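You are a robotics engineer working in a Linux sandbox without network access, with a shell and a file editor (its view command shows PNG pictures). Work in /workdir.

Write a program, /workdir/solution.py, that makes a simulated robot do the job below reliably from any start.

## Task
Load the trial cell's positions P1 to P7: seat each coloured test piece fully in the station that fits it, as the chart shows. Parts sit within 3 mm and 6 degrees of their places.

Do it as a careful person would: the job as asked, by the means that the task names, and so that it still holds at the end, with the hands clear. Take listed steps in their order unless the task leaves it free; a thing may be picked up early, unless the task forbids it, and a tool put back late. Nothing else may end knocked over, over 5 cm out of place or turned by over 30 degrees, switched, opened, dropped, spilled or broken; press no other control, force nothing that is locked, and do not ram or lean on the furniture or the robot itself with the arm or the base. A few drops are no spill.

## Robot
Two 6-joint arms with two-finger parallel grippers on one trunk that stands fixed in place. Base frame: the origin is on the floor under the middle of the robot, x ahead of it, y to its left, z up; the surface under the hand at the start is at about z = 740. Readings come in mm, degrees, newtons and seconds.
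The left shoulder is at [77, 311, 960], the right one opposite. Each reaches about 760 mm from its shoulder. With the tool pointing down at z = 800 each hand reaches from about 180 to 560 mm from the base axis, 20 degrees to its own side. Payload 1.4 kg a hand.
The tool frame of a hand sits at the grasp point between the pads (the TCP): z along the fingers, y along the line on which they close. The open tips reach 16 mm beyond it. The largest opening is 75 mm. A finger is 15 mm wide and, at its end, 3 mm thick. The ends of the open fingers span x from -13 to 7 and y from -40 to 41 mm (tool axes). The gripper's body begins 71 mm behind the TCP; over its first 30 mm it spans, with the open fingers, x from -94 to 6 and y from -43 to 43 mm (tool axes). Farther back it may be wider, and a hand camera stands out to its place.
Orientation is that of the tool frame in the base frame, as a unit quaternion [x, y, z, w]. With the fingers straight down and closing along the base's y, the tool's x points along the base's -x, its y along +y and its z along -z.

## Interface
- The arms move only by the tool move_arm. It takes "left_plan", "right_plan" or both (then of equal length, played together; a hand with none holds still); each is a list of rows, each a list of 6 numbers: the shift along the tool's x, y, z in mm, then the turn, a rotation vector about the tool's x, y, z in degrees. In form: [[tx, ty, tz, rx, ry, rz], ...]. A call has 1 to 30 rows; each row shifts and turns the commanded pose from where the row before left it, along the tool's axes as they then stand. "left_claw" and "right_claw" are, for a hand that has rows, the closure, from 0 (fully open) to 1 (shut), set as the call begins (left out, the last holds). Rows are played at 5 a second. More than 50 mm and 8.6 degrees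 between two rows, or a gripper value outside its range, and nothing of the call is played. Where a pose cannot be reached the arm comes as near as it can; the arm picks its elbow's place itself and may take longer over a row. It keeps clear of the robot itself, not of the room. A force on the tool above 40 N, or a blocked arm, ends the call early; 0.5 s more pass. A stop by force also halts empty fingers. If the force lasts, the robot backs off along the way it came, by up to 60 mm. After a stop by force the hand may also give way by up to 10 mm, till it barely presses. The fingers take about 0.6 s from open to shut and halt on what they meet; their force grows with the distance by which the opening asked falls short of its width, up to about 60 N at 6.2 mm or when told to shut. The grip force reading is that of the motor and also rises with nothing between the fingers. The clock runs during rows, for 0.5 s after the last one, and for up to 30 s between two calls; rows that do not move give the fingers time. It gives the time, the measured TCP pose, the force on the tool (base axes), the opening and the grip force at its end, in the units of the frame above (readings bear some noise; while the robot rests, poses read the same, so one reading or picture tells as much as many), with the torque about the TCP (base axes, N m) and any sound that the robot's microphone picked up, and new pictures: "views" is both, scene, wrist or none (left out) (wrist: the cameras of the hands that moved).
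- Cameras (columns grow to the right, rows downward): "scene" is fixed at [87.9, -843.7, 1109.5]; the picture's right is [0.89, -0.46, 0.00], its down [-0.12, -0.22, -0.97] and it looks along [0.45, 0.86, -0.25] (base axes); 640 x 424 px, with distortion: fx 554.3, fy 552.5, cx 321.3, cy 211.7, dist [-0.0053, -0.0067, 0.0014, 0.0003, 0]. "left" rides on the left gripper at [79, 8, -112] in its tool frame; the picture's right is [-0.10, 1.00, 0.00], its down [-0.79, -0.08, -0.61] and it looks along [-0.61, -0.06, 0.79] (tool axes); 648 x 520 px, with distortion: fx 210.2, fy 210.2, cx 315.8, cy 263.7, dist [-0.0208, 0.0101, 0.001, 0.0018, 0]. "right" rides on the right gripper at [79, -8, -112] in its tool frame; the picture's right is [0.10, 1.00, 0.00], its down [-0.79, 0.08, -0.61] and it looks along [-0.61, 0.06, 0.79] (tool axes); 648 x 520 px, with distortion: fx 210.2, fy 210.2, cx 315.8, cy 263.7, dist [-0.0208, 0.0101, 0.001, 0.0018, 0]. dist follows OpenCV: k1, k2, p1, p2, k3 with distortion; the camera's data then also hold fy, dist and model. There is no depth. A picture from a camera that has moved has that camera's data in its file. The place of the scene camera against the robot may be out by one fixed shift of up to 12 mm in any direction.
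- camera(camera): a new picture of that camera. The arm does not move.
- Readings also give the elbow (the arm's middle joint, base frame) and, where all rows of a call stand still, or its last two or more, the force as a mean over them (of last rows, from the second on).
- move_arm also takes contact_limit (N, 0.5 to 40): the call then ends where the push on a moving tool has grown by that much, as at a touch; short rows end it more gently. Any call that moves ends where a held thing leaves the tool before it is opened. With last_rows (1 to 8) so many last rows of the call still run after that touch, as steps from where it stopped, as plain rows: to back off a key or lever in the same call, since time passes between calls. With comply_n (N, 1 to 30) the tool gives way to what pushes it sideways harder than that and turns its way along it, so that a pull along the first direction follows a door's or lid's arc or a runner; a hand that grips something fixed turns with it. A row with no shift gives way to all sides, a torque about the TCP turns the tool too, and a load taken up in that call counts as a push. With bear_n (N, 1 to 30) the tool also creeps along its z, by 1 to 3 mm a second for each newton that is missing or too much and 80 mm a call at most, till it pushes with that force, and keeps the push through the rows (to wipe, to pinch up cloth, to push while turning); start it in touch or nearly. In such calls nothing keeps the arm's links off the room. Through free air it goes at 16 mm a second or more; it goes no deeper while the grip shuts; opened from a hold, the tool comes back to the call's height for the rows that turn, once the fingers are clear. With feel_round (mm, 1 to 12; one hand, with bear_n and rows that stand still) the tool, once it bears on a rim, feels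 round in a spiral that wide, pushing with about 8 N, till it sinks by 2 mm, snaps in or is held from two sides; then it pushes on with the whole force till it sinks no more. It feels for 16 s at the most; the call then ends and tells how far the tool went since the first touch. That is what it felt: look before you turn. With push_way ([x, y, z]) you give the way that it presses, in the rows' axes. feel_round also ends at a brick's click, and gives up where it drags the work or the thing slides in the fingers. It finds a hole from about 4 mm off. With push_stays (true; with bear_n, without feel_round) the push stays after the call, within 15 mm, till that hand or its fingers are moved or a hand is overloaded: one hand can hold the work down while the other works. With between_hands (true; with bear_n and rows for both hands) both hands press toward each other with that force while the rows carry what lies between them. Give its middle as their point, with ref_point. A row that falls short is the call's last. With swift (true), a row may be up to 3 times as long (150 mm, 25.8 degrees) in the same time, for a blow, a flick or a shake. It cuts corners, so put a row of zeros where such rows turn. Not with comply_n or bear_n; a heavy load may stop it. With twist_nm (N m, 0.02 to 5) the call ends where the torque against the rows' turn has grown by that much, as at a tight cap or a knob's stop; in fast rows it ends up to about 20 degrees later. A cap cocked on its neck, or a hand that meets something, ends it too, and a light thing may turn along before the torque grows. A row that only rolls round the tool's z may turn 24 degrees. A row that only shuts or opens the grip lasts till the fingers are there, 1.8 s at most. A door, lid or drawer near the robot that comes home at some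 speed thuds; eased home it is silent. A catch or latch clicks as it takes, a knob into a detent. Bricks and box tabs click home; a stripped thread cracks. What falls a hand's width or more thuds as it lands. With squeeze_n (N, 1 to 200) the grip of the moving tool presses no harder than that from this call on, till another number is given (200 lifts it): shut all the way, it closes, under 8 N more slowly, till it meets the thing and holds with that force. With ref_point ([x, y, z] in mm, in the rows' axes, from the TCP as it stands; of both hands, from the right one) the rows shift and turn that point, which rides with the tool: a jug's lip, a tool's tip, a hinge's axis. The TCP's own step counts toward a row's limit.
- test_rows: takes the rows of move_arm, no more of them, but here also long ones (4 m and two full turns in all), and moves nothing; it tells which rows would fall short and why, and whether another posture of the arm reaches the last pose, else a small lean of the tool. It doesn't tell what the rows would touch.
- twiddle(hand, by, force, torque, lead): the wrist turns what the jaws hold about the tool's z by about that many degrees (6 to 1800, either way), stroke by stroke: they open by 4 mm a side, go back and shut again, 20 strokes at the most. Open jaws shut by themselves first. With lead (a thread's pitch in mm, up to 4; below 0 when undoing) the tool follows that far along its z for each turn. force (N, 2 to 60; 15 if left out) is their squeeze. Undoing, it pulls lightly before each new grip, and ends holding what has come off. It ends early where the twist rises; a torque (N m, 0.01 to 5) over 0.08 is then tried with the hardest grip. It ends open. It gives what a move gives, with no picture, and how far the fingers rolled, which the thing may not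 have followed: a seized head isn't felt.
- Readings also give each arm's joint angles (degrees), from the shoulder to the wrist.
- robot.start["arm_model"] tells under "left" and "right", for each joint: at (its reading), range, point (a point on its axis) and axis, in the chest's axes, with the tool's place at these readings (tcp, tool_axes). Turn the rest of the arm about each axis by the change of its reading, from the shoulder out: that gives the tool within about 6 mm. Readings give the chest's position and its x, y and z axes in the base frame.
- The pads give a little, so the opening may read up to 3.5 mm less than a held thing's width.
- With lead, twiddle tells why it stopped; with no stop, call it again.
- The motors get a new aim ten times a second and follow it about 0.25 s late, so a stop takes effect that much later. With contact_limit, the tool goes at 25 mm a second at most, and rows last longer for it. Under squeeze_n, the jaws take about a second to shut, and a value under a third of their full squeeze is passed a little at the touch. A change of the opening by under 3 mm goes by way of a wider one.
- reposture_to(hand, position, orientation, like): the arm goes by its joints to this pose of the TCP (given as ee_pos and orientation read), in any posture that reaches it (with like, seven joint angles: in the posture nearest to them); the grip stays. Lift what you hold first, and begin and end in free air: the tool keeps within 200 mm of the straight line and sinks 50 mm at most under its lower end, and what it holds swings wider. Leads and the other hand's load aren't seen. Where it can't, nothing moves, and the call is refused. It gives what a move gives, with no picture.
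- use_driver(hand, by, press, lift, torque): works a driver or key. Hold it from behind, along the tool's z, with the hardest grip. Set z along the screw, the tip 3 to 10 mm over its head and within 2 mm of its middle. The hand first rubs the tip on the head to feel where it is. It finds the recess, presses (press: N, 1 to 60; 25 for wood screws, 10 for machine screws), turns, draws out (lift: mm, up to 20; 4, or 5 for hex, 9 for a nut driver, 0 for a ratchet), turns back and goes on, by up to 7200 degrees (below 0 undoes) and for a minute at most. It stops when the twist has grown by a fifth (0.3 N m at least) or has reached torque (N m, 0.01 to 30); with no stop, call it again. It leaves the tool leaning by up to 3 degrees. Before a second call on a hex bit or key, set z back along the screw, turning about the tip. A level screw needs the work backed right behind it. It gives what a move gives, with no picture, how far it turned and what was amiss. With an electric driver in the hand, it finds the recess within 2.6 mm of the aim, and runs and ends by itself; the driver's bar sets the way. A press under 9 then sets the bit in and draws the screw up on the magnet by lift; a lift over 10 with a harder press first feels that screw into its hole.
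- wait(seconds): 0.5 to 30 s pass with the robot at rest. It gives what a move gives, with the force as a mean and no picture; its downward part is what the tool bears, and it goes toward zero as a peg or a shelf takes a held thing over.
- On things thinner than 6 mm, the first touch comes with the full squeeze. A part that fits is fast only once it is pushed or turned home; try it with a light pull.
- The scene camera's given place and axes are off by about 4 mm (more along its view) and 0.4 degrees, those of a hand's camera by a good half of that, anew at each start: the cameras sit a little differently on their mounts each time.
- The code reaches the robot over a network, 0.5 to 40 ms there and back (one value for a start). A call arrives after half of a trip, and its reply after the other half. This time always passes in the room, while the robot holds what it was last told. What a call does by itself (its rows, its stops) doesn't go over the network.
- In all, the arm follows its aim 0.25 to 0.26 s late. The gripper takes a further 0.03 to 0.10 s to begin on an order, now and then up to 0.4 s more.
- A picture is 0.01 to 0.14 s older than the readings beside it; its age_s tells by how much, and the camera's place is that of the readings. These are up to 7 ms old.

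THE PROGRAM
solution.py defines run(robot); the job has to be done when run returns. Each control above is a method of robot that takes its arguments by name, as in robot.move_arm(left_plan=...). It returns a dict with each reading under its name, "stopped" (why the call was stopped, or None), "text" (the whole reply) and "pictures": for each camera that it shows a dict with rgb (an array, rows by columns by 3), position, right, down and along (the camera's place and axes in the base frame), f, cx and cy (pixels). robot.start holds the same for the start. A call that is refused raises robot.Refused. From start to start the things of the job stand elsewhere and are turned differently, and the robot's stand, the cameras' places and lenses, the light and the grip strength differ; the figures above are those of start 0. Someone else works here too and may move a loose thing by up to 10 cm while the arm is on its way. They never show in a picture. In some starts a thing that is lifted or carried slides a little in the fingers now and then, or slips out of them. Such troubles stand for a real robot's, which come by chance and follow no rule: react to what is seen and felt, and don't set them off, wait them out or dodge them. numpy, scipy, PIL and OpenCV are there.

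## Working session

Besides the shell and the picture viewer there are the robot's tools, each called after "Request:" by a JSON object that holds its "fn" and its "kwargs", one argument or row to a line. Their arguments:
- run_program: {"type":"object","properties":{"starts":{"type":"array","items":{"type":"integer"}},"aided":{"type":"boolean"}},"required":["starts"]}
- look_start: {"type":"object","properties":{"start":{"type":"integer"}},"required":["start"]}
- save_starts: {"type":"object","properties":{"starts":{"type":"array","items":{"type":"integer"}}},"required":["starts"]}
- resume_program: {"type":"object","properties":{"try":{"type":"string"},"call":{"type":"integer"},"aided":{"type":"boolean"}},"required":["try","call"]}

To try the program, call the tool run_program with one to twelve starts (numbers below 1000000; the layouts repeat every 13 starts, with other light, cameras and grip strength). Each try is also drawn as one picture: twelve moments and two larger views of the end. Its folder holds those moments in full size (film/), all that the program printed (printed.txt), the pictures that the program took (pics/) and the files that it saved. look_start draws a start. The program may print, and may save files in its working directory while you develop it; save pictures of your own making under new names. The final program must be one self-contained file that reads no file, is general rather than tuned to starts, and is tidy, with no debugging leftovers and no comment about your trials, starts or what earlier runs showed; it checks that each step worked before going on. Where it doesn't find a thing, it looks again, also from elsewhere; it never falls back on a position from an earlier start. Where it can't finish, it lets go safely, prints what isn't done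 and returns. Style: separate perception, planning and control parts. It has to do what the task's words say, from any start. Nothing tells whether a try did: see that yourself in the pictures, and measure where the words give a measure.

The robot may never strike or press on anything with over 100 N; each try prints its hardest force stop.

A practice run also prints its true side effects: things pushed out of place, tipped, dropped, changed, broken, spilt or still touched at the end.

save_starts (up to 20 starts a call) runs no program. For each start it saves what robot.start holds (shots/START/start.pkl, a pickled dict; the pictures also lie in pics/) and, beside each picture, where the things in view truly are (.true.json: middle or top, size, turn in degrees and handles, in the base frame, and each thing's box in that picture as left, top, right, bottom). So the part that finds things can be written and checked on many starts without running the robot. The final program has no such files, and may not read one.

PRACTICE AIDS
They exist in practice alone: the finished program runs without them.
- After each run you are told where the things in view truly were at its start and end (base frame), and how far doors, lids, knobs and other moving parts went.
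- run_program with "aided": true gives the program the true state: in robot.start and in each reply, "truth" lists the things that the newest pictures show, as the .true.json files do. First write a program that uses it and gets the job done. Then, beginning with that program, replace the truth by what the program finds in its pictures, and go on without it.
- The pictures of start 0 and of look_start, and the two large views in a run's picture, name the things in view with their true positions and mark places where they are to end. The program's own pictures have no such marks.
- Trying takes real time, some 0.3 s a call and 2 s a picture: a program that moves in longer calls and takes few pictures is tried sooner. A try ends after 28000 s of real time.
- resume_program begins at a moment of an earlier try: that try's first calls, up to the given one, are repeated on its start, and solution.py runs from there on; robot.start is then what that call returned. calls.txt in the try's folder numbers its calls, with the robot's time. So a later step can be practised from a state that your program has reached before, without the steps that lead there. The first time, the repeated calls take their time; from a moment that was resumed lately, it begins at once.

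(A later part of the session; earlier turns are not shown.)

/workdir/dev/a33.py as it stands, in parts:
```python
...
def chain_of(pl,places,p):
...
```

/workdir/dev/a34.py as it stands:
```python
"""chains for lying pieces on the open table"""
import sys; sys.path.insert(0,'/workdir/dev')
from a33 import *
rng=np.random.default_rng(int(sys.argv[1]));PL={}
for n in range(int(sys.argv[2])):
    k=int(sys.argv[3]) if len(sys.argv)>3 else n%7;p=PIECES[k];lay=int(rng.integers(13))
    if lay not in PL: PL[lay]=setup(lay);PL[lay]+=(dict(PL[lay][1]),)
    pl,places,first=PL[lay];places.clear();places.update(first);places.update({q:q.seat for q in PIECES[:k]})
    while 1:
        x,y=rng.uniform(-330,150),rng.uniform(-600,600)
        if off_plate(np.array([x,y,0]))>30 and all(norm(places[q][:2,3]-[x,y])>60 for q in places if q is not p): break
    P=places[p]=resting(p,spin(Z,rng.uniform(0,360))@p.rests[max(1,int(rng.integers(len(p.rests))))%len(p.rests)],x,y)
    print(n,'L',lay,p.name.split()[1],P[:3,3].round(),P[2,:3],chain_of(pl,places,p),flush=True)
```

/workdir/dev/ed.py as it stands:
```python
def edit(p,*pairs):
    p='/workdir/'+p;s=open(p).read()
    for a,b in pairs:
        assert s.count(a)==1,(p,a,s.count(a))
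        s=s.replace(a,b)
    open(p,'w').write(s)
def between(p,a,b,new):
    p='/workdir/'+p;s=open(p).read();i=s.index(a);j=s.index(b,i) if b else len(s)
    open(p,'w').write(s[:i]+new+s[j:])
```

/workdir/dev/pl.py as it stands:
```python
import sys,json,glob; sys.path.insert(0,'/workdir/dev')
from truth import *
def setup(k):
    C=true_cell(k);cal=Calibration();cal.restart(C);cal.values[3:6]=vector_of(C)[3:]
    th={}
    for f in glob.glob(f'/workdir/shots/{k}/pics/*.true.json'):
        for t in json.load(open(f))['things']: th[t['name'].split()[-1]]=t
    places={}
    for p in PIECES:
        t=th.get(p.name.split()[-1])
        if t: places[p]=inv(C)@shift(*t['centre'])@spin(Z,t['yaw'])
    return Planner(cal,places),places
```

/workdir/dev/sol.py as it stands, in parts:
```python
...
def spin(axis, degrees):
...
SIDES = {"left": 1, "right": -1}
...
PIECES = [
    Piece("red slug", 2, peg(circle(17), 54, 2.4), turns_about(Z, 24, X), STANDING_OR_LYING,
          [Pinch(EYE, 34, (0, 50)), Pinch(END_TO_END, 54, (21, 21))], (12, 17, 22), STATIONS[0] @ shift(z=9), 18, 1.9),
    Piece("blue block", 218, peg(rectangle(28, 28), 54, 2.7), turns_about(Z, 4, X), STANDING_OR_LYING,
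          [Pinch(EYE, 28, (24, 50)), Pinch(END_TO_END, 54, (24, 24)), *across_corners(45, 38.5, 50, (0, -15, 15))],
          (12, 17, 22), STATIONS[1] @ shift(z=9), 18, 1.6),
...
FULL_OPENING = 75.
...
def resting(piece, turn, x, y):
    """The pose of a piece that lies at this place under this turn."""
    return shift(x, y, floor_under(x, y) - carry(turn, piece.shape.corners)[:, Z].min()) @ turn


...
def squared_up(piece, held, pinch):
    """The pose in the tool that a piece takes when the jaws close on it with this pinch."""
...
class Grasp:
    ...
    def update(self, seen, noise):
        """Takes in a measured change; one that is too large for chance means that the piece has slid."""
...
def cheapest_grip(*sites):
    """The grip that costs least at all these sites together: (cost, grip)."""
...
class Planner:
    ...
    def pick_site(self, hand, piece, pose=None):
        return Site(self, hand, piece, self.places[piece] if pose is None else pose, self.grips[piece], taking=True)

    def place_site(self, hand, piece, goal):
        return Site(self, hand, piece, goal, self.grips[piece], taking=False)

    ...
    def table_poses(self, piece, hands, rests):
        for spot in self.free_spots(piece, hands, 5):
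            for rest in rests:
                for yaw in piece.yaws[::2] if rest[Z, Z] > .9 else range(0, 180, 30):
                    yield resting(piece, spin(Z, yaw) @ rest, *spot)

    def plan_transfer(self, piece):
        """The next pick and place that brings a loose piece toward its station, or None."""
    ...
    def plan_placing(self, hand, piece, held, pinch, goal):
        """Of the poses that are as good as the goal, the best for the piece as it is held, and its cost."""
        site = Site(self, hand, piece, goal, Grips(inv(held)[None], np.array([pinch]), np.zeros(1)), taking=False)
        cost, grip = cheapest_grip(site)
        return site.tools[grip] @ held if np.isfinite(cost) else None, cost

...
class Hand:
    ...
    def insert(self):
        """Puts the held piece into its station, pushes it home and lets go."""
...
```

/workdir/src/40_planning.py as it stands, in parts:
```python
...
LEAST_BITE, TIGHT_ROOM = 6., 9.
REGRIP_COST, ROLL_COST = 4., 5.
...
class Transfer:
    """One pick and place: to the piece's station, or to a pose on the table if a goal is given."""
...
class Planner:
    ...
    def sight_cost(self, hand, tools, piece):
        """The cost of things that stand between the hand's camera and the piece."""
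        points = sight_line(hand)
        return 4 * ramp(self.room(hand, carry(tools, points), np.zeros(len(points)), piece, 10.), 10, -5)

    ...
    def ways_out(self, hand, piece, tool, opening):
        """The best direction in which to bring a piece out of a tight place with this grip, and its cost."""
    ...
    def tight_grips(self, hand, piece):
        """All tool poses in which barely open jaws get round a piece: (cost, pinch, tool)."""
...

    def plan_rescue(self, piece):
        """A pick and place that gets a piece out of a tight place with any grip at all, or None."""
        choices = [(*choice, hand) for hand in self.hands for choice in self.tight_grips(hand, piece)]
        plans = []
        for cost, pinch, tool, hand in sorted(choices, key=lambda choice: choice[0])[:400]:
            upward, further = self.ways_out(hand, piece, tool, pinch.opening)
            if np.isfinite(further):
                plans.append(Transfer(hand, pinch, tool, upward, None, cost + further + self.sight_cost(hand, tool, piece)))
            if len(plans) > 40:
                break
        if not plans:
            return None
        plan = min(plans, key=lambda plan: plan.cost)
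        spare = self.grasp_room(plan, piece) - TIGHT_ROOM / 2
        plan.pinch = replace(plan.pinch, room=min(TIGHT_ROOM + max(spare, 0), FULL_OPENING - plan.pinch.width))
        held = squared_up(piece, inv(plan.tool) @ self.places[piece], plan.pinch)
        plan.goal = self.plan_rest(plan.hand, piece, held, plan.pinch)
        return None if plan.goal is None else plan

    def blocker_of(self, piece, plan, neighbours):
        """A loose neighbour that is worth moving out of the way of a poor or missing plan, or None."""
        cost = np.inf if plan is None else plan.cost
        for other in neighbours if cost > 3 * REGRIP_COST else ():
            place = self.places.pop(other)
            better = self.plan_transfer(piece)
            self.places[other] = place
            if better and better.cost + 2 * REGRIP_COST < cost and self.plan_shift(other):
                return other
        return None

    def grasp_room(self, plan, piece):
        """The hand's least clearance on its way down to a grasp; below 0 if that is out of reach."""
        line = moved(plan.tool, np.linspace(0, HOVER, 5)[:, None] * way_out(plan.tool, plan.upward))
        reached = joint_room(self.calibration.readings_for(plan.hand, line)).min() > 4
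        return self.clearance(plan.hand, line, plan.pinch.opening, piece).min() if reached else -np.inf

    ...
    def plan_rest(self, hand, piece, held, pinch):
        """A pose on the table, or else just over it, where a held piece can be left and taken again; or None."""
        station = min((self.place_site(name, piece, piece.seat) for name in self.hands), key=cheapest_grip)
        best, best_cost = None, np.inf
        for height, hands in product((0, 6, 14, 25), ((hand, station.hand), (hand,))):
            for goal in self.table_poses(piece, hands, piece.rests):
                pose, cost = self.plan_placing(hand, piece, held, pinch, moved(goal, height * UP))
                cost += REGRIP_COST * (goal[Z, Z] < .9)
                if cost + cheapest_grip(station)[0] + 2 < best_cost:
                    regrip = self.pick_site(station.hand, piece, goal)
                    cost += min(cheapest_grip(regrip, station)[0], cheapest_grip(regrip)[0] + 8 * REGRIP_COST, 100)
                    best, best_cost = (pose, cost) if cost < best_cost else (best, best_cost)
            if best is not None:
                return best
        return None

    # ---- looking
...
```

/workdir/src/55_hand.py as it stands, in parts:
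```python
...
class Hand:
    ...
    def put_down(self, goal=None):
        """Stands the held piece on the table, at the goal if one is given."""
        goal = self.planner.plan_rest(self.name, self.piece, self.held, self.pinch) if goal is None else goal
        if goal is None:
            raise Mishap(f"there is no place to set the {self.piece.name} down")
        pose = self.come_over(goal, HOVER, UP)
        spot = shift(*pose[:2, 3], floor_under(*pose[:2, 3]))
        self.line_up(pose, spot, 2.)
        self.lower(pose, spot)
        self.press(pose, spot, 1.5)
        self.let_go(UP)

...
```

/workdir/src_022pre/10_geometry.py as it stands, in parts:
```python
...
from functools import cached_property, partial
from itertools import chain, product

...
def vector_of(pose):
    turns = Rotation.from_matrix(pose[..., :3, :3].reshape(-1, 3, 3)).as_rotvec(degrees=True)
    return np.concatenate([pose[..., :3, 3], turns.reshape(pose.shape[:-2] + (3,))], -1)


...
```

```bash
cd /workdir && cat > dev/a35.py <<'EOF'
import sys; sys.path.insert(0,'/workdir/dev')
from a33 import *
pl,places=setup(8);p=PIECES[5];places.update({q:q.seat for q in PIECES[:5]})
places[p]=resting(p,spin(Z,0)@p.rests[1],-77,-354)
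for yaw in range(0,180,30):
    places[p]=resting(p,spin(Z,yaw)@p.rests[1],-77,-354)
    print(yaw,chain_of(pl,places,p))
plan=None
for yaw in range(0,180,30):
    places[p]=resting(p,spin(Z,yaw)@p.rests[1],-77,-354)
    plan=pl.plan_transfer(p)
    if plan.pinch.width==48: break
held=squared_up(p,inv(plan.tool)@places[p],plan.pinch);print(held)
st=pl.place_site('right',p,p.seat);print([cheapest_grip(pl.place_site(h,p,p.seat)) for h in SIDES])
for goal in pl.table_poses(p,('right','right'),p.rests):
    pose,c=pl.plan_placing('right',p,held,plan.pinch,goal);r=pl.pick_site('right',p,goal)
    print(goal[:3,3],goal[2,:3],goal[:2,2],round(c,1),cheapest_grip(r)[0].round(1),cheapest_grip(r,st)[0].round(1))
EOF
OPENBLAS_NUM_THREADS=1 python3 dev/a35.py | head -60
```

```text
0  | r c10 w44+24 l25 0s seated
30  | r c8 w48+9 l0 4s ->ly | r c8 w44+24 l35 0s seated
60  | r c7 w48+12 l30 3s ->ly | r c7 w48+12 l30 3s ->ly | r c7 w48+12 l30 3s ->ly | r c7 w48+12 l30 3s ->ly | r c7 w48+12 l30 4s ->ly LOOP
90  | r c7 w48+12 l30 4s ->ly | r c7 w48+12 l30 4s ->ly | r c7 w48+12 l30 3s ->ly | r c7 w48+12 l30 4s ->ly | r c7 w48+12 l30 4s ->ly LOOP
120  | r c8 w48+10 l0 5s ->ly | r c8 w44+24 l35 0s seated
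150  | r c8 w44+24 l35 0s seated
[[-1. -0.  0. -2.]
 [ 0. -0. -1.  0.]
 [ 0. -1.  0. 13.]
 [ 0.  0.  0.  1.]]
[(np.float64(inf), 0), (np.float64(2.5582206500984306), 517)]
[-100. -360.   12.] [0. 0. 1.] [0. 0.] inf 0.0 3.4
[-100. -360.   12.] [0. 0. 1.] [0. 0.] inf 0.1 3.0
[-100. -360.   12.] [0. 0. 1.] [0. 0.] inf 0.3 2.6
[-100. -360.   12.] [0. 0. 1.] [0. 0.] inf 0.3 2.6
[-100. -360.   12.] [0. 0. 1.] [0. 0.] inf 0.1 3.0
[-100. -360.   12.] [0. 0. 1.] [0. 0.] inf 0.0 3.4
[-100. -360.   -4.] [0. 1. 0.] [ 0. -1.] 2.3 9.2 9.3
[-100. -360.   -4.] [0. 1. 0.] [ 0.5 -0.9] 2.3 12.6 inf
[-100. -360.   -4.] [0. 1. 0.] [ 0.9 -0.5] 2.5 12.5 inf
[-100. -360.   -4.] [0. 1. 0.] [ 1. -0.] 2.5 12.5 inf
[-100. -360.   -4.] [0. 1. 0.] [0.9 0.5] 2.3 12.6 inf
[-100. -360.   -4.] [0. 1. 0.] [0.5 0.9] 2.3 8.1 8.3
[-100. -360.   10.] [-1.  0.  0.] [1. 0.] inf 3.1 inf
[-100. -360.   10.] [-1.  0.  0.] [0.9 0.5] inf 3.5 inf
[-100. -360.   10.] [-1.  0.  0.] [0.5 0.9] inf 3.0 inf
[-100. -360.   10.] [-1.  0.  0.] [0. 1.] inf 4.0 inf
[-100. -360.   10.] [-1.  0.  0.] [-0.5  0.9] inf 4.1 inf
[-100. -360.   10.] [-1.  0.  0.] [-0.9  0.5] inf 3.1 inf
[-130. -400.   12.] [0. 0. 1.] [0. 0.] inf 0.0 3.3
[-130. -400.   12.] [0. 0. 1.] [0. 0.] inf 0.1 2.9
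[-130. -400.   12.] [0. 0. 1.] [0. 0.] inf 0.3 2.6
[-130. -400.   12.] [0. 0. 1.] [0. 0.] inf 0.2 2.7
[-130. -400.   12.] [0. 0. 1.] [0. 0.] inf 0.1 3.1
[-130. -400.   12.] [0. 0. 1.] [0. 0.] inf 0.0 3.5
[-130. -400.   -4.] [0. 1. 0.] [ 0. -1.] 2.3 9.2 9.4
[-130. -400.   -4.] [0. 1. 0.] [ 0.5 -0.9] 2.4 12.6 inf
[-130. -400.   -4.] [0. 1. 0.] [ 0.9 -0.5] 2.5 12.5 inf
[-130. -400.   -4.] [0. 1. 0.] [ 1. -0.] 2.4 12.5 inf
[-130. -400.   -4.] [0. 1. 0.] [0.9 0.5] 2.3 9.7 9.9
[-130. -400.   -4.] [0. 1. 0.] [0.5 0.9] 2.3 8.0 8.2
[-130. -400.   10.] [-1.  0.  0.] [1. 0.] inf 3.2 inf
[-130. -400.   10.] [-1.  0.  0.] [0.9 0.5] inf 3.7 inf
[-130. -400.   10.] [-1.  0.  0.] [0.5 0.9] inf 3.0 inf
[-130. -400.   10.] [-1.  0.  0.] [0. 1.] inf 4.0 inf
[-130. -400.   10.] [-1.  0.  0.] [-0.5  0.9] inf 3.4 inf
[-130. -400.   10.] [-1.  0.  0.] [-0.9  0.5] inf 3.0 inf
[-100. -400.   12.] [0. 0. 1.] [0. 0.] inf 0.0 3.3
[-100. -400.   12.] [0. 0. 1.] [0. 0.] inf 0.1 2.9
[-100. -400.   12.] [0. 0. 1.] [0. 0.] inf 0.3 2.6
[-100. -400.   12.] [0. 0. 1.] [0. 0.] inf 0.2 2.7
[-100. -400.   12.] [0. 0. 1.] [0. 0.] inf 0.1 3.0
[-100. -400.   12.] [0. 0. 1.] [0. 0.] inf 0.0 3.4
[-100. -400.   -4.] [0. 1. 0.] [ 0. -1.] 2.3 8.2 8.3
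[-100. -400.   -4.] [0. 1. 0.] [ 0.5 -0.9] 2.3 12.6 inf
[-100. -400.   -4.] [0. 1. 0.] [ 0.9 -0.5] 2.5 12.5 inf
[-100. -400.   -4.] [0. 1. 0.] [ 1. -0.] 2.4 12.5 inf
[-100. -400.   -4.] [0. 1. 0.] [0.9 0.5] 2.3 12.7 inf
[-100. -400.   -4.] [0. 1. 0.] [0.5 0.9] 2.3 8.1 8.2
[-100. -400.   10.] [-1.  0.  0.] [1. 0.] inf 3.1 inf
```

```bash
cd /workdir && sed -i 's/^for yaw in range(0,180,30):/for yaw in (60,):/' dev/a35.py && OPENBLAS_NUM_THREADS=1 python3 dev/a35.py | grep -v "] inf" | head -40
```

```text
60  | r c7 w48+12 l30 4s ->ly | r c7 w48+12 l30 4s ->ly | r c7 w48+12 l30 3s ->ly | r c7 w48+12 l30 3s ->ly | r c7 w48+12 l30 3s ->ly LOOP
[[ 0.9  0.5  0.  -2. ]
 [-0.  -0.   1.   0. ]
 [ 0.5 -0.9 -0.  17.2]
 [ 0.   0.   0.   1. ]]
[(np.float64(inf), 0), (np.float64(2.5582206500984306), 517)]
[-100. -360.   -4.] [0. 1. 0.] [ 0.9 -0.5] 1.7 12.5 inf
[-100. -360.   -4.] [0. 1. 0.] [ 1. -0.] 1.9 12.5 inf
[-130. -400.   -4.] [0. 1. 0.] [ 0.9 -0.5] 1.5 12.5 inf
[-130. -400.   -4.] [0. 1. 0.] [ 1. -0.] 1.7 12.5 inf
[-100. -400.   -4.] [0. 1. 0.] [ 0.9 -0.5] 1.6 12.5 inf
[-100. -400.   -4.] [0. 1. 0.] [ 1. -0.] 1.7 12.5 inf
[-130. -440.   -4.] [0. 1. 0.] [ 0.5 -0.9] 2.9 12.6 inf
[-130. -440.   -4.] [0. 1. 0.] [ 0.9 -0.5] 1.5 12.5 inf
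[-130. -440.   -4.] [0. 1. 0.] [ 1. -0.] 2.0 12.5 inf
[ -70. -360.   -4.] [0. 1. 0.] [ 0.9 -0.5] 1.7 12.5 inf
[ -70. -360.   -4.] [0. 1. 0.] [ 1. -0.] 1.7 12.5 inf
```

```bash
cd /workdir && cat > /tmp/e5.py <<'EOF'
import sys; sys.path.insert(0,'/workdir/dev')
from ed import *
between('src/40_planning.py','    def plan_rescue(self','    def blocker_of','''    def rescues(self, piece):
        """Ways to get a piece out of a tight place with any grip at all, as yet without a goal."""
        choices = [(*choice, hand) for hand in self.hands for choice in self.tight_grips(hand, piece)]
        for cost, pinch, tool, hand in sorted(choices, key=lambda choice: choice[0])[:400]:
            upward, further = self.ways_out(hand, piece, tool, pinch.opening)
            if np.isfinite(further):
                plan = Transfer(hand, pinch, tool, upward, None, cost + further + self.sight_cost(hand, tool, piece))
                room = TIGHT_ROOM + max(self.grasp_room(plan, piece) - TIGHT_ROOM / 2, 0)
                yield replace(plan, pinch=replace(pinch, room=min(room, FULL_OPENING - pinch.width)))

    def plan_rescue(self, piece):
        """A pick and place that brings a piece from a tight place to the open table, or None."""
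        plans = []
        for plan in sorted(islice(self.rescues(piece), 40), key=lambda plan: plan.cost):
            if all(norm(vector_of(inv(other.tool) @ plan.tool)[3:]) > 18 for other in plans):
                held = squared_up(piece, inv(plan.tool) @ self.places[piece], plan.pinch)
                goal, further = self.plan_rest(plan.hand, piece, held, plan.pinch)
                plans.append(replace(plan, goal=goal, cost=plan.cost + further / 2))
                if further < 8 * REGRIP_COST or len(plans) > 4:
                    break
        return min((plan for plan in plans if plan.goal is not None), key=lambda plan: plan.cost, default=None)

''')
edit('src/40_planning.py',
('''        """A pose on the table, or else just over it, where a held piece can be left and taken again; or None."""''','''        """A pose on the table, or else just over it, to leave a held piece and take it again; and its cost."""'''),
('''            if best is not None:
                return best
        return None
''','''            if best is not None:
                break
        return best, best_cost
'''))
edit('src/55_hand.py',('self.planner.plan_rest(self.name, self.piece, self.held, self.pinch) if','self.planner.plan_rest(self.name, self.piece, self.held, self.pinch)[0] if'))
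edit('src/10_geometry.py',('import chain, product','import chain, islice, product'))
EOF
python3 /tmp/e5.py; python3 dev/build.py; export OPENBLAS_NUM_THREADS=1; (timeout 550 python3 dev/a34.py 3 30 5 > /tmp/o1 2>&1 &) ; timeout 550 python3 dev/a34.py 4 30 5 > /tmp/o2 2>&1; sleep 15; cat /tmp/o1 /tmp/o2 | sort -k4,4 | grep -E "ly|NONE|rror"; python3 dev/build.py dev "dict(each=1,views=7)"
```

```text
15 L 11 key [136. 344.  10.] [-1.  0.  0.]  | l c19 w48+18 l40 4s ->ly | l c9 w16+24 l35 1s ->up | l c2 w44+24 l40 0s seated
21 L 11 key [-73. 329.  -4.] [0. 1. 0.]  | l c15 w48+10 l10 6s ->ly | l c8 w44+24 l35 0s seated
23 L 8 key [-147.  491.   -4.] [0. 1. 0.]  | l c14 w48+12 l30 3s ->ly | r c8 w44+24 l35 0s seated
26 L 9 key [-66. 418.  -4.] [0. 1. 0.]  | l c14 w48+12 l30 6s ->ly | r c8 w44+24 l35 0s seated
29 L 8 key [  49. -498.   -4.] [0. 1. 0.]  | r c16 w48+9 l50 2s ->ly | r c8 w44+24 l35 0s seated
```

```bash
cd /workdir && cat /tmp/o1 /tmp/o2 | grep -E "^(18|19|22) "; wc -l /tmp/o1 /tmp/o2
```

```text
18 L 7 key [  10. -344.   10.] [-1.  0.  0.]  | r c9 w16+24 l55 0s ->up | r c2 w44+24 l35 0s seated
19 L 12 key [-305.  216.   10.] [-1.  0.  0.]  | l c10 w16+24 l35 0s ->up | l c3 w44+24 l45 0s seated
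22 L 8 key [ -77. -354.   -4.] [0. 1. 0.]  | r c10 w44+10 l50 4s ->up | r c3 w44+24 l45 0s seated
18 L 4 key [   8. -494.   -4.] [0. 1. 0.]  | r c9 w44+10 l50 4s ->up | r c1 w16+24 l0 0s seated
19 L 8 key [ -34. -524.   -4.] [0. 1. 0.]  | r c10 w44+10 l50 4s ->up | r c3 w44+24 l45 0s seated
22 L 9 key [-260.  233.   -4.] [0. 1. 0.]  | l c9 w44+24 l25 0s seated
  30 /tmp/o1
  32 /tmp/o2
  62 total
```

Request:
{"fn": "run_program", "kwargs": {
  "starts": [5,6,10,12],
  "aided": true
}}

```text
start 5: the program ran to its end; ended at 1956 s after 1018 calls; force stops 0; side effects: none; picture: runs/022_start5/film.png
truly, at the start (base frame, mm): round slug middle [652.0, 311.0, 767.0], turned -98.0 degrees; square block middle [520.0, -314.0, 767.0], turned -32.0 degrees; hollow bush middle [426.0, -277.0, 762.0], turned -148.0 degrees; hexagon plug middle [481.0, 404.0, 768.0], turned 7.0 degrees; short shaft middle [458.0, 327.0, 755.0], turned 96.0 degrees; flat key middle [547.0, 436.0, 764.0], turned 105.0 degrees; two-hole link middle [507.0, -455.0, 751.0], turned -72.0 degrees
truly, at the end (base frame, mm): round slug middle [512.0, 165.0, 787.0], turned -21.0 degrees; square block middle [608.0, 110.0, 837.0], turned 120.0 degrees; hollow bush middle [512.0, 55.0, 798.0], turned -136.0 degrees; hexagon plug middle [594.0, 0.0, 851.0], turned -32.0 degrees; short shaft middle [512.0, -56.0, 787.0], turned 110.0 degrees; flat key middle [554.0, 37.0, 771.0], turned 76.0 degrees; two-hole link middle [512.0, -165.0, 791.0], turned -130.0 degrees
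the left hand has lost its piece
the right hand has lost its piece
the right hand has lost its piece
the left hand has lost its piece
the left hand has lost its piece
the left hand has lost its piece
the purple key is not where it was
the purple key is not where it was
the purple key is no longer where it was
the purple key is not where it was
the purple key is not where it was
the purple key is no longer where it was
the purple key is not where it was
the purple key is not where it was
the purple key is not where it was
the purple key is no longer where it was
the purple key is no longer where it was
the purple key is not where it was
the purple key is no longer where it was
the purple key is not where it was
the right hand has lost its piece
Not done: not seated are purple key.

start 6: the program ran to its end; ended at 1438 s after 853 calls; force stops 0; side effects: none; picture: runs/022_start6/film.png
truly, at the start (base frame, mm): round slug middle [555.0, 353.0, 767.0], turned 170.0 degrees; square block middle [740.0, -330.0, 767.0], turned -135.0 degrees; hollow bush middle [357.0, -285.0, 762.0], turned -137.0 degrees; hexagon plug middle [529.0, 247.0, 768.0], turned -148.0 degrees; short shaft middle [378.0, 115.0, 755.0], turned -68.0 degrees; flat key middle [608.0, 397.0, 764.0], turned -77.0 degrees; two-hole link middle [581.0, -278.0, 751.0], turned 18.0 degrees
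truly, at the end (base frame, mm): 
the left hand has lost its piece
the right hand has lost its piece
the right hand has lost its piece
the left hand has lost its piece
the left hand has lost its piece
the right hand has lost its piece
the right hand has lost its piece
the right hand has lost its piece
All seven pieces are seated.

start 10: the program ran to its end; ended at 1059 s after 615 calls; force stops 0; side effects: trial key was dropped, not set down; trial block was dropped, not set down; trial plug was dropped, not set down; picture: runs/022_start10/film.png
truly, at the start (base frame, mm): round slug middle [541.0, 295.0, 767.0], turned -56.0 degrees; square block middle [613.0, -246.0, 767.0], turned -100.0 degrees; hollow bush middle [517.0, -279.0, 762.0], turned 48.0 degrees; hexagon plug middle [538.0, 359.0, 768.0], turned -118.0 degrees; short shaft middle [588.0, 446.0, 755.0], turned -121.0 degrees; flat key middle [405.0, 362.0, 764.0], turned -93.0 degrees; two-hole link middle [458.0, -385.0, 751.0], turned 71.0 degrees
truly, at the end (base frame, mm): 
the left hand has lost its piece
the right hand has lost its piece
the right hand has lost its piece
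the left hand has lost its piece
the left hand has lost its piece
the left hand has lost its piece
the right hand has lost its piece
All seven pieces are seated.

start 12: the program ran to its end; ended at 1241 s after 705 calls; force stops 0; side effects: none; picture: runs/022_start12/film.png
truly, at the start (base frame, mm): round slug middle [504.0, 293.0, 767.0], turned 116.0 degrees; square block middle [566.0, -324.0, 767.0], turned 49.0 degrees; hollow bush middle [532.0, -417.0, 762.0], turned 34.0 degrees; hexagon plug middle [349.0, 140.0, 768.0], turned 175.0 degrees; short shaft middle [306.0, 379.0, 755.0], turned 69.0 degrees; flat key middle [412.0, 308.0, 764.0], turned 45.0 degrees; two-hole link middle [449.0, -213.0, 751.0], turned 86.0 degrees
truly, at the end (base frame, mm): round slug middle [512.0, 215.0, 787.0], turned -106.0 degrees; square block middle [608.0, 160.0, 837.0], turned 30.0 degrees; hollow bush middle [512.0, 105.0, 798.0], turned 59.0 degrees; hexagon plug middle [565.0, 123.0, 765.0], turned -25.0 degrees; short shaft middle [512.0, -5.0, 787.0], turned -71.0 degrees; flat key middle [608.0, -51.0, 823.0], turned 89.0 degrees; two-hole link middle [512.0, -115.0, 791.0], turned -130.0 degrees
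the left hand has lost its piece
the right hand has lost its piece
the right hand has lost its piece
the left hand has lost its piece
no grip reaches the yellow plug
no grip reaches the yellow plug
no grip reaches the yellow plug
the left hand has lost its piece
the left hand has lost its piece
the right hand has lost its piece
Not done: not seated are yellow plug.
```

```bash
cd /workdir && python3 dev/sm.py 022 10 | cut -c1-230 | grep -v '^ *$'; python3 dev/sm.py 022 6 | cut -c1-230 | grep -v '^ *$'
```

```text
== 022_start10
  78 slug l l15 w34+24 c0.1 hp G32.4 
   !!101.2 NOTE inject drop red slug [ 17.5 230.5  79.7]
   !!104.5 MISHAP the left hand has lost its piece
      S-
 114 slug l l35 w34+24 c11.5 hp G32.6 u L-1 11 1 1[slid -2 -0 10 -0 9 -0] in(-0.1 -8.3 -6.7)  Ssl.92(0.2)
 187 block r l60 w28+24 c8.2 hp G27.5 
   !!229.8 NOTE inject drop blue block [-14.6 -85.4 185.5]
   !!232.7 MISHAP the right hand has lost its piece
      S-
 239 block r l25 w28+24 c4.3 hp G27.7 uuu L-2 1 0 in(-0.4 0.4 0.8)  Sbl.97(0.7)
 302 bush r l35 w34+24 c0.6 hp G33.0 
   !!332.0 NOTE inject drop green bush [-43.9  27.9 105.3]
   !!335.0 MISHAP the right hand has lost its piece
      S- S- S- S-
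   !!371.8 NOTE located green bush 0.76 [-45.3  29.7  21.3] [-0.  0.  1.] 3
 372 bush l l20 w34+24 c0.2 hp G32.8 uu L-4 18 4 0 in(-0.6 0.5 0.3)  Sbu.87(-0.3)
 427 plug l l20 w26+24 c0.1 hp G25.4 
   !!461.7 NOTE inject drop yellow plug [-40.2  47.7 131.1]
   !!465.1 MISHAP the left hand has lost its piece
      S-
   !!474.6 NOTE glimpses yellow plug [[-81.0, 6.0]]
      S- S- S-
 493 plug l l35 w30+12 c13.0 hp G29.2 uuu L-1 9 1 in(0.6 0.7 0.6)  Spl.82(0.7)
 559 shaft l l30 w30+24 c4.8 ~~h~p G29.5 ~
   !!600.9 NOTE inject drop orange shaft [-30.1 -10.1  85.9]
   !!603.8 MISHAP the left hand has lost its piece
      S- S- S- S-
   !!648.8 NOTE located orange shaft 0.75 [-2.8  3.5 14.4] [ 0.   0.7 -0.7] 3
 649 shaft l l39 w30+9 c21.5 RELAY hp G29.0 u L-0 -0
 709 shaft l l30 w30+24 c5.0 hp G29.2 uu L-0 9 -0 in(-0.8 -0.6 -0.2)  Ssh.93(-0.5 r-1 -0.1])
 759 key l l55 w44+24 c3.2 hp G43.6 
   !!804.2 NOTE inject drop purple key [ 45.7 -70.3 153.8]
   !!807.9 MISHAP the left hand has lost its piece
      S- S- S- S-
 834 key r l50 w44+24 c2.6 hp G43.5 uuu L2 4 2 2 in(-0.6 -1.4 1.4)  Ske.93(0.9)
 897 link r l10 w24+24 c4.0 ~~h~p G23.5 ~
   !!929.2 NOTE inject drop white link [ -14.7 -224.9   83.6]
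   !!932.5 MISHAP the right hand has lost its piece
      S-
   !!943.4 NOTE glimpses white link [[-25.0, -339.0]]
      S- S-
 955 link r l50 w64+11 c21.1 hp G63.5 uu L-0 11 1 1 in(-0.3 0.1 -0.1)  Sli.00(-0.1) Ssl.90(1.4) Sbl.94(1.1) Sbu.73(-0.1) Spl.82(0.7) Ssh.97(-0.1 r-1 0.3]) Ske.93(2.9) Sli.86(-0.2) Ske.93(0.9)
the left hand has lost its piece
the right hand has lost its piece
the right hand has lost its piece
the left hand has lost its piece
the left hand has lost its piece
the left hand has lost its piece
the right hand has lost its piece
All seven pieces are seated.
== 022_start6
~
  74 slug l l20 w34+24 c0.1 hp G33.1 
   !!99.0 NOTE inject drop red slug [  0.2 191.3  96.9]
   !!102.2 MISHAP the left hand has lost its piece
      S-
 117 slug l l20 w34+24 c0.1 hp G32.5 u L-5 2 1 1 in(-1.1 0.3 1.3)  Ssl.91(-0.3)
 175 block r l65 w28+24 c12.8 hp G26.9 
   !!193.4 NOTE astray [ 0.   0.2 -1.9  0.7 -0.  -0. ]
   !!225.6 NOTE inject drop blue block [ 50.3  90.1 131. ]
   !!228.8 MISHAP the right hand has lost its piece
      S- S- S- S-
   !!262.8 NOTE located blue block 0.61 [58.6 87.8 13.3] [-0.  1. -0.] 3
 263 block l l39 w54+11 c9.9 RELAY hp G53.5 uu L1 2
 322 block l l30 w28+24 c4.4 h~p G27.6 uuuuuu L-1 16 1 1 in(0.1 0.3 0.7)  Sbl.81(1.7)
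 394 bush r l40 w34+24 c1.0 h~p G33.3 
   !!434.4 NOTE inject drop green bush [-73.9   9.9  85.3]
   !!438.4 MISHAP the right hand has lost its piece
      S-
   !!455.4 NOTE glimpses green bush [[-149.0, 15.0]]
      S-
 465 bush l l55 w34+24 c10.6 RELAY hp G33.2 ??uu L-2 -2
 518 bush l l30 w34+24 c0.4 hp G32.9 uu L-2 15 0 in(-0.9 0.7 0.3)  Sbu.77(-0.3)
 582 plug l l30 w26+24 c0.5 hp G25.4 
   !!612.6 NOTE inject drop yellow plug [-58.5  36.1 127.9]
   !!615.6 MISHAP the left hand has lost its piece
      S- S- S- S-
   !!643.5 NOTE located yellow plug 0.64 [-47.   37.1  27.6] [-0.  0. -1.] 3
 644 plug r l30 w26+24 c0.4 hp G25.5 [slid 2 -0 5 -0 -2 -0]uuuu L1 8 2 1 in(-0.1 0.1 1.4)  Spl.88(-0.2)
 721 shaft l l45 w30+24 c6.0 hp G29.2 
   !!757.8 NOTE inject drop orange shaft [-65.5 -37.8  83. ]
   !!760.7 MISHAP the left hand has lost its piece
      S- S- S- S-
   !!791.5 NOTE located orange shaft 0.78 [-65.2 -39.   15.1] [-0.  0.  1.] 3
 792 shaft l l46 w30+24 c6.6 hp G28.7 uu L0 6 -0 in(0.6 0.2 0.4)  Ssh.94(1.1 r8 ]) Ssh.94(0.1 r10 -0.3]) Ssh.91(0.4 r9 ])
 866 shaft l l45 w30+24 c6.5  Ssh.94(1.0 r8 0.3])hp G28.6 uu L0 9 0 in(-1.8 0.4 0.7)  Ssh.90(0.7 r6 0.1]) Ssh.95(0.3 r7 -0.6]) Ssh.92(0.3 r9 0.8])
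 936 shaft l l45 w30+24 c11.3  Ssh.93(0.4 r7 0.2])hp G29.0 uu L-1 6 0 in(0.0 0.4 0.4)  Ssh.95(1.0 r0 ])
 988 key l l25 w44+24 c8.0 RELAY hp G43.4 u L0 0
1055 key r l55 w44+24 c3.3 hp G43.5 
   !!1100.4 NOTE inject drop purple key [ 48.4 -82.1 128.4]
   !!1103.6 MISHAP the right hand has lost its piece
      S-
   !!1112.7 NOTE glimpses purple key [[56.0, -190.0]]
      S- S- S-
   !!1135.4 NOTE located purple key 0.73 [  36.9 -204.6    7.9] [-0.  1.  0.] 3
1135 key r l28 w44+9 c19.0 RELAY hp G42.9 ~~u~u L1 1~
1197 key r l34 w44+24 c7.5 h~p G43.2 uu L-1 2 0 in(-1.1 0.8 0.7)  Ske.94(1.0)
1261 link r l25 w24+24 c3.7 hp G23.4 
   !!1282.6 NOTE inject drop white link [   3.4 -181.7   91.2]
   !!1286.4 MISHAP the right hand has lost its piece
      S- S-
1294 link r l20 w24+24 c3.7 hp G23.4 
   !!1315.1 MISHAP the right hand has lost its piece
   !!1315.1 NOTE anchor stopped stopped (right hand): the held thing left the tool; the commanded pose is now the measured one
      S-
   !!1324.2 NOTE glimpses white link [[-14.0, -410.0]]
      S- S-~ S-
   !!1344.9 NOTE located white link 0.79 [ -15.6 -408.3   -0.6] [-0.  1. -0.] 3 T[546.0, -410.0, 752.0] y-139.0 t90
1345 link r l45 w64+11 c28.5 ~~h~p G63.1 ~u L0 6 2 2 in(-0.3 -0.1 0.7)  Sli.00(-0.1) Ssl.83(-0.5) Sbl.86(1.2) Sbu.70(-0.7) Spl.92(0.0) Ssh.96(0.3 r-2 0.9]) Ske.95(1.0) Sli.82(-0.1)
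the left hand has lost its piece
the right hand has lost its piece
the right hand has lost its piece
the left hand has lost its piece
the left hand has lost its piece
the right hand has lost its piece
the right hand has lost its piece
the right hand has lost its piece
All seven pieces are seated.
```

```bash
cd /workdir && python3 dev/sm.py 022 5 | cut -c1-230 | grep -v '^ *$' | head -90; python3 dev/sm.py 022 12 | cut -c1-230 | grep -v '^ *$'
```

```text
== 022_start5
~~
  76 slug l l35 w34+24 c0.7 hp G32.8 ~
   !!117.5 NOTE inject drop red slug [-75.4 188.7  78.4]
   !!120.5 MISHAP the left hand has lost its piece
      S-
 129 slug l l55 w34+24 c6.4 hpp G32.5 uu L-0 11 2 2 in(-0.4 0.3 1.6)  Ssl.94(2.7) Ssl.94(0.4)
 224 block r l55 w28+24 c2.8 hp G27.3 
   !!263.1 NOTE inject drop blue block [-68.   33.9 113.5]
   !!266.3 MISHAP the right hand has lost its piece
      S-
   !!283.7 NOTE glimpses blue block [[-115.0, -19.0]]
      S- S- S-
   !!310.4 NOTE located blue block 0.78 [-109.6  -26.3    2. ] [-0. -1. -0.] 3 T[402.0, -26.0, 754.0] y72.0 t90
 310 block l l29 w28+24 c8.8 hp G27.5 uuu L-1 1 1 in(0.1 -0.9 0.3)  Sbl.80(1.3)
 382 bush r l30 w34+24 c0.4 hp G32.9 
   !!420.5 NOTE inject drop green bush [-52.3  25.7 105.2]
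   !!423.8 MISHAP the right hand has lost its piece
      S- S- S- S-
   !!452.3 NOTE located green bush 0.81 [-50.5  25.3  21.1] [-0.  0.  1.] 3 T[461.0, 25.0, 774.0] y-107.0 t0
 452 bush l l19 w34+24 c0.2 hp G32.8 u L-2 19 6 -0 in(-0.7 0.4 0.1) 
   !!509.4 NOTE astray [-0.1  0.9 -1.8  0.9  0.1  0. ]
      Sbu.83(-0.4)
 509 plug l l25 w26+24 c0.3 hp G25.5 
   !!544.2 NOTE inject drop yellow plug [-53.2  61.1 134.3]
   !!547.2 MISHAP the left hand has lost its piece
      S-
   !!555.9 NOTE glimpses yellow plug [[-96.0, 47.0]]
      S- S- S-
   !!572.7 NOTE located yellow plug 0.62 [-93.2  51.4   7.9] [-0.  -1.   0.3] 3 T[418.0, 51.0, 760.0] y-96.0 t105
 573 plug l l56 w30+12 c21.1 RELAY hpp G28.7 uu L3 4
 631 plug r l15 w26+24 c0.1 hp G25.4 uu L-3 0 in(-0.0 0.6 0.4)  Spl.91(0.0)
 688 shaft l l35 w30+24 c5.4 hp G29.6 
   !!732.7 NOTE inject drop orange shaft [-17.6 -38.8  92.4]
   !!735.7 MISHAP the left hand has lost its piece
      S-
   !!752.7 NOTE glimpses orange shaft [[17.0, 7.0]]
      S- S- S-
   !!775.8 NOTE located orange shaft 0.76 [ -7.1 -34.8  53.1] [ 0.  -1.   0.1] 3 T[505.0, -35.0, 805.0] y110.0 t51
 776 shaft l l45 w30+24 c10.8 hp G29.0 uu L-2 6 1 1 in(-0.4 -0.1 0.8)  Ssh.96(0.5 r7 t8) Ssh.91(-0.2 r8 t8) Ssh.91(0.1 r9 t8)
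 870 shaft r l17 w30+24 c2.8  Ssh.90(-1.4 r9 t8)hp G29.7 u L-4 10 -1 in(-0.6 -0.5 -0.6)  Ssh.92(-1.0 r-1 t1)
 915 key l l60 w44+24 c3.2 hp G43.0 
   !!963.6 NOTE inject drop purple key [ 74.5 -80.7 151.3]
   !!967.0 MISHAP the left hand has lost its piece
      S-
   !!982.7 NOTE glimpses purple key [[42.0, 42.0]]
      S- S- S-
   !!1007.3 NOTE located purple key 0.57 [41.4 37.4 19.3] [ 0.   0.8 -0.5] 3 T[554.0, 37.0, 771.0] y76.0 t124
1007 key l l48 w44+24 c16.2 RELAY 
   !!1022.8 MISHAP the purple key is not where it was
      S-
   !!1032.7 NOTE glimpses purple key [[57.0, 45.0]]
      S- S- S-
   !!1052.5 NOTE located purple key 0.68 [41.  38.5 20.7] [-0.5 -0.9  0.1] 3 T[554.0, 37.0, 771.0] y76.0 t124
1052 key l l39 w48+9 c41.9 RELAY 
   !!1072.3 MISHAP the purple key is not where it was
      S-
   !!1081.9 NOTE glimpses purple key [[63.0, 42.0]]
      S- S- S-
   !!1103.3 NOTE located purple key 0.56 [41.8 37.2 19.6] [ 0.   0.8 -0.6] 3 T[554.0, 37.0, 771.0] y76.0 t124
1103 key l l52 w44+24 c16.3 RELAY h
   !!1130.1 MISHAP the purple key is no longer where it was
      S-
   !!1139.6 NOTE glimpses purple key [[52.0, 27.0]]
      S- S- S-
   !!1166.7 NOTE located purple key 0.58 [42.3 37.6 18.9] [-0.  -0.8 -0.5] 3 T[554.0, 37.0, 771.0] y76.0 t124
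1167 key l l47 w44+24 c17.2 RELAY 
   !!1193.9 MISHAP the purple key is not where it was
      S-
   !!1203.5 NOTE glimpses purple key [[56.0, 45.0]]
      S- S- S-
   !!1223.3 NOTE located purple key 0.71 [41.  38.6 20.8] [-0.5 -0.9  0.1] 3 T[554.0, 37.0, 771.0] y76.0 t124
1223 key l l39 w48+9 c41.9 RELAY 
   !!1240.4 MISHAP the purple key is not where it was
      S-
   !!1250.1 NOTE glimpses purple key [[63.0, 40.0]]
      S- S- S-
   !!1271.5 NOTE located purple key 0.56 [41.6 37.2 19.8] [-0.  -0.8 -0.6] 3 T[554.0, 37.0, 771.0] y76.0 t124
1272 key l l51 w44+24 c16.0 RELAY h
   !!1297.5 MISHAP the purple key is no longer where it was
      S-
   !!1307.2 NOTE glimpses purple key [[51.0, 26.0]]
      S- S- S-
   !!1334.4 NOTE located purple key 0.62 [42.3 37.6 18.7] [-0.  -0.8 -0.5] 3 T[554.0, 37.0, 771.0] y76.0 t124
1334 key l l47 w44+24 c17.3 RELAY 
   !!1360.0 MISHAP the purple key is not where it was
      S-
   !!1369.8 NOTE glimpses purple key [[57.0, 45.0]]
      S- S- S-
   !!1389.8 NOTE located purple key 0.66 [41.9 37.  19.1] [ 0.  -0.8  0.5] 3 T[554.0, 37.0, 771.0] y76.0 t124
== 022_start12
  65 slug l l10 w34+24 c0.0 hp G32.2 
   !!86.6 NOTE inject drop red slug [ -2.3 194.5  81.7]
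   !!90.1 MISHAP the left hand has lost its piece
      S-
 105 slug l l10 w34+24 c0.0 hp G33.1 uu L-2 8 0 in(-0.6 0.4 0.5)  Ssl.85(-0.6)
 163 block r l65 w28+24 c5.9 hp G27.1 
   !!204.9 NOTE inject drop blue block [  3.6  61.6 111.2]
   !!208.6 MISHAP the right hand has lost its piece
      S- S- S- S-
   !!243.7 NOTE located blue block 0.76 [ 57.1 172.   13.8] [ 1.  0. -0.] 3 T[569.0, 222.0, 766.0] y-16.0 t90
 253 block l l19 w28+9 c23.6 RELAY hp G27.9 ~u L1 1
 321 block l l35 w28+24 c3.8 ~~h~p G27.4 ~uuu L-2 6 1 1 in(0.1 -0.3 0.9)  Sbl.80(1.3)
 379 bush r l40 w34+24 c0.9 hp G32.9 
   !!424.0 NOTE inject drop green bush [-10.1  42.5 106.9]
   !!427.9 MISHAP the right hand has lost its piece
      S- S- S- S-
   !!464.9 NOTE located green bush 0.69 [-11.2   1.3  16.7] [ 0.7  0.7 -0. ] 3 T[501.0, 51.0, 769.0] y-43.0 t90
 465 bush l l22 w44+9 c14.9 RELAY hp G43.6 uu L0 0
 546 bush l l35 w34+24 c5.0 ~~h~p G33.1 ~uuuu L-2 20 11 0 in(-0.4 0.5 -0.1)  Sbu.90(0.0)
 624 plug l l15 w26+24 c0.1 hp G25.5 
   !!649.4 NOTE inject drop yellow plug [-10.9  29.5 131.2]
   !!652.4 MISHAP the left hand has lost its piece
      S-
   !!664.4 NOTE glimpses yellow plug [[330.0, -646.0], [75.0, 90.0], [49.0, -637.0]]
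      S- S- S-
   !!686.0 NOTE located yellow plug 0.74 [53.4 72.1 12.8] [-0.9  0.5 -0. ] 3 T[565.0, 123.0, 765.0] y-25.0 t90
   !!686.0 NOTE no grip None
      S- S- S- S-
   !!712.6 NOTE located yellow plug 0.80 [53.3 72.6 12.6] [-0.9  0.5  0. ] 3 T[565.0, 123.0, 765.0] y-25.0 t90
   !!712.6 NOTE no grip None
      S- S- S- S-
   !!741.8 NOTE located yellow plug 0.80 [53.3 72.3 12.8] [-0.  1. -0.] 3 T[565.0, 123.0, 765.0] y-25.0 t90
   !!741.8 NOTE no grip None
 742 shaft l l25 w30+24 c4.2 ~~h~p G29.3 ~
   !!783.5 NOTE inject drop orange shaft [-19.8 -42.6  89.4]
   !!786.5 MISHAP the left hand has lost its piece
      S- S- S- S-
   !!814.1 NOTE located orange shaft 0.82 [-54.1 -35.9  14.3] [ 0. -1.  0.] 3 T[457.0, 15.0, 767.0] y-70.0 t45
 814 shaft l l58 w30+24 c18.8 hp G28.7 u L1 12 3 0 in(0.1 0.4 0.6)  Ssh.94(0.5 r5 t95) Ssh.96(0.1 r6 t95) Ssh.94(0.4 r6 t95)
 894 shaft l l25 w30+24 c7.2  Ssh.93(1.1 r4 t95)hp G29.2 uu L1 12 1 1 in(-1.0 -0.2 0.5)  Ssh.93(-0.2 r1 t92)
 952 key l l45 w44+24 c2.2 hp G43.3 
   !!988.7 NOTE inject drop purple key [-31.6 -46.7 104.9]
   !!992.0 MISHAP the left hand has lost its piece
      S-
1001 key r l30 w44+24 c8.6 
1017 key r l30 w44+24 c10.1 hp G43.3 uuu L-0 7 1 1 in(-0.8 0.6 0.6)  Ske.94(1.1)
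1078 link r l10 w24+24 c4.1 hp G23.3 
   !!1103.8 NOTE inject drop white link [ -34.3 -217.9   92.2]
   !!1107.5 MISHAP the right hand has lost its piece
      S-
   !!1116.8 NOTE glimpses white link [[-125.0, -294.0]]
      S-
1122 link r l35 w64+11 c16.4 hp G63.3 uuu L1 9 0 in(-0.2 0.5 -0.0)  Sli.86(0.3) Ssl.85(-0.4) Sbl.89(1.2) Sbu.64(-0.6) Ssh.88(0.2 r0 t90) Ske.96(1.3) Sli.91(1.1) Ssl.87(-0.5) Sbl.89(1.1) Sbu.63(-0.7) Ssh.87(0.2 r0 t90) Ske.96(1.3) 
he right hand has lost its piece
the left hand has lost its piece
no grip reaches the yellow plug
no grip reaches the yellow plug
no grip reaches the yellow plug
the left hand has lost its piece
the left hand has lost its piece
the right hand has lost its piece
Not done: not seated are yellow plug.
```

```bash
cd /workdir && grep -nE "track purple|located purple" runs/022_start5/log.txt | tail -32 | head -20 | cut -c1-160; ls runs/022_start5/dbg | grep key | sed -n 1,60p | tr '\n' ' '; cat dev/sh.py
```

```text
413:1124.7   track purple key 0.90 [ 39.7  38.4  19.3 103.3  77.3  42.3] T[554.0, 37.0, 771.0] y76.0 t124
416:1130.1   track purple key 0.00 [ 39.9  38.4  18.9 103.   77.8  42.7] T[554.0, 37.0, 771.0] y76.0 t124
428:1166.7 NOTE located purple key 0.58 [42.3 37.6 18.9] [-0.  -0.8 -0.5] 3 T[554.0, 37.0, 771.0] y76.0 t124
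431:1193.9   track purple key 0.00 [ 41.9  37.5  18.7 -81.  106.2 -56.7] T[554.0, 37.0, 771.0] y76.0 t124
443:1223.3 NOTE located purple key 0.71 [41.  38.6 20.8] [-0.5 -0.9  0.1] 3 T[554.0, 37.0, 771.0] y76.0 t124
446:1240.4   track purple key 0.00 [ 41.   38.6  20.8 -79.2  29.8  16.7] T[554.0, 37.0, 771.0] y76.0 t124
458:1271.5 NOTE located purple key 0.56 [41.6 37.2 19.8] [-0.  -0.8 -0.6] 3 T[554.0, 37.0, 771.0] y76.0 t124
461:1290.0   track purple key 0.66 [ 41.4  37.6  19.8 -81.  107.7 -57. ] T[554.0, 37.0, 771.0] y76.0 t124
463:1293.2   track purple key 0.90 [ 39.5  39.   19.3 -81.4 107.2 -56.7] T[554.0, 37.0, 771.0] y76.0 t124
466:1297.5   track purple key 0.00 [ 38.8  39.1  18.6 -81.7 106.8 -56.5] T[554.0, 37.0, 771.0] y76.0 t124
478:1334.4 NOTE located purple key 0.62 [42.3 37.6 18.7] [-0.  -0.8 -0.5] 3 T[554.0, 37.0, 771.0] y76.0 t124
481:1360.0   track purple key 0.00 [ 42.1  37.5  18.5 -81.5 106.  -56.4] T[554.0, 37.0, 771.0] y76.0 t124
493:1389.8 NOTE located purple key 0.66 [41.9 37.  19.1] [ 0.  -0.8  0.5] 3 T[554.0, 37.0, 771.0] y76.0 t124
496:1408.4   track purple key 0.00 [ 41.7  37.7  18.9 -47.8 -38.1  68.5] T[554.0, 37.0, 771.0] y76.0 t124
508:1441.1 NOTE located purple key 0.57 [41.5 36.9 20. ] [-0.  -0.8 -0.6] 3 T[554.0, 37.0, 771.0] y76.0 t124
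511:1461.4   track purple key 0.00 [ 39.8  38.7  19.6 -81.9 106.5 -56.2] T[554.0, 37.0, 771.0] y76.0 t124
523:1498.0 NOTE located purple key 0.61 [42.3 37.5 18.9] [ 0.   0.8 -0.5] 3 T[554.0, 37.0, 771.0] y76.0 t124
526:1523.7   track purple key 0.86 [ 41.4  38.   18.8 102.5  78.9  44.4] T[554.0, 37.0, 771.0] y76.0 t124
528:1526.6   track purple key 0.94 [ 41.5  37.8  18.8 102.8  78.4  44.1] T[554.0, 37.0, 771.0] y76.0 t124
531:1531.1   track purple key 0.00 [ 41.4  37.7  18.7 103.   77.9  43.9] T[554.0, 37.0, 771.0] y76.0 t124
127_v116_spot_key.jpg 128_v117_track_key.jpg 129_v118_track_key.jpg 130_v119_held_key.jpg 131_v120_station_key.jpg 132_v121_station_key.jpg 133_v122_station_key.jpg 134_v123_station_key.jpg 135_v123_located_key.jpg 136_v123_located_key.jpg 137_v123_located_key.jpg 138_v124_track_key.jpg 139_v125_station_key.jpg 140_v126_station_key.jpg 141_v127_station_key.jpg 142_v128_station_key.jpg 143_v128_located_key.jpg 144_v128_located_key.jpg 145_v128_located_key.jpg 146_v129_track_key.jpg 147_v130_station_key.jpg 148_v131_station_key.jpg 149_v132_station_key.jpg 150_v133_station_key.jpg 151_v133_located_key.jpg 152_v133_located_key.jpg 153_v133_located_key.jpg 154_v134_track_key.jpg 155_v135_track_key.jpg 156_v136_track_key.jpg 157_v137_station_key.jpg 158_v138_station_key.jpg 159_v139_station_key.jpg 160_v140_station_key.jpg 161_v140_located_key.jpg 162_v140_located_key.jpg 163_v140_located_key.jpg 164_v141_track_key.jpg 165_v142_station_key.jpg 166_v143_station_key.jpg 167_v144_station_key.jpg 168_v145_station_key.jpg 169_v145_located_key.jpg 170_v145_located_key.jpg 171_v145_located_key.jpg 172_v146_track_key.jpg 173_v147_station_key.jpg 174_v148_station_key.jpg 175_v149_station_key.jpg 176_v150_station_key.jpg 177_v150_located_key.jpg 178_v150_located_key.jpg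 179_v150_located_key.jpg 180_v151_track_key.jpg 181_v152_track_key.jpg 182_v153_track_key.jpg 183_v154_station_key.jpg 184_v155_station_key.jpg 185_v156_station_key.jpg 186_v157_station_key.jpg import sys,glob,cv2,numpy as np
run=sys.argv[1];ims=[]
for k in sys.argv[2:]:
    for f in sorted(glob.glob(f'/workdir/runs/{run}*/dbg/*_v{k}_*.jpg')): ims.append(cv2.imread(f))
c=4 if len(ims)<=12 else 5
while len(ims)%c: ims.append(ims[0]*0)
cv2.imwrite('/workdir/v/g.png',np.vstack([np.hstack(ims[k:k+c]) for k in range(0,len(ims),c)]))
```

```bash
cd /workdir && python3 dev/sh.py 022_start5 123 124 128 129 134 135 136 141
```

```text
(no output)
```

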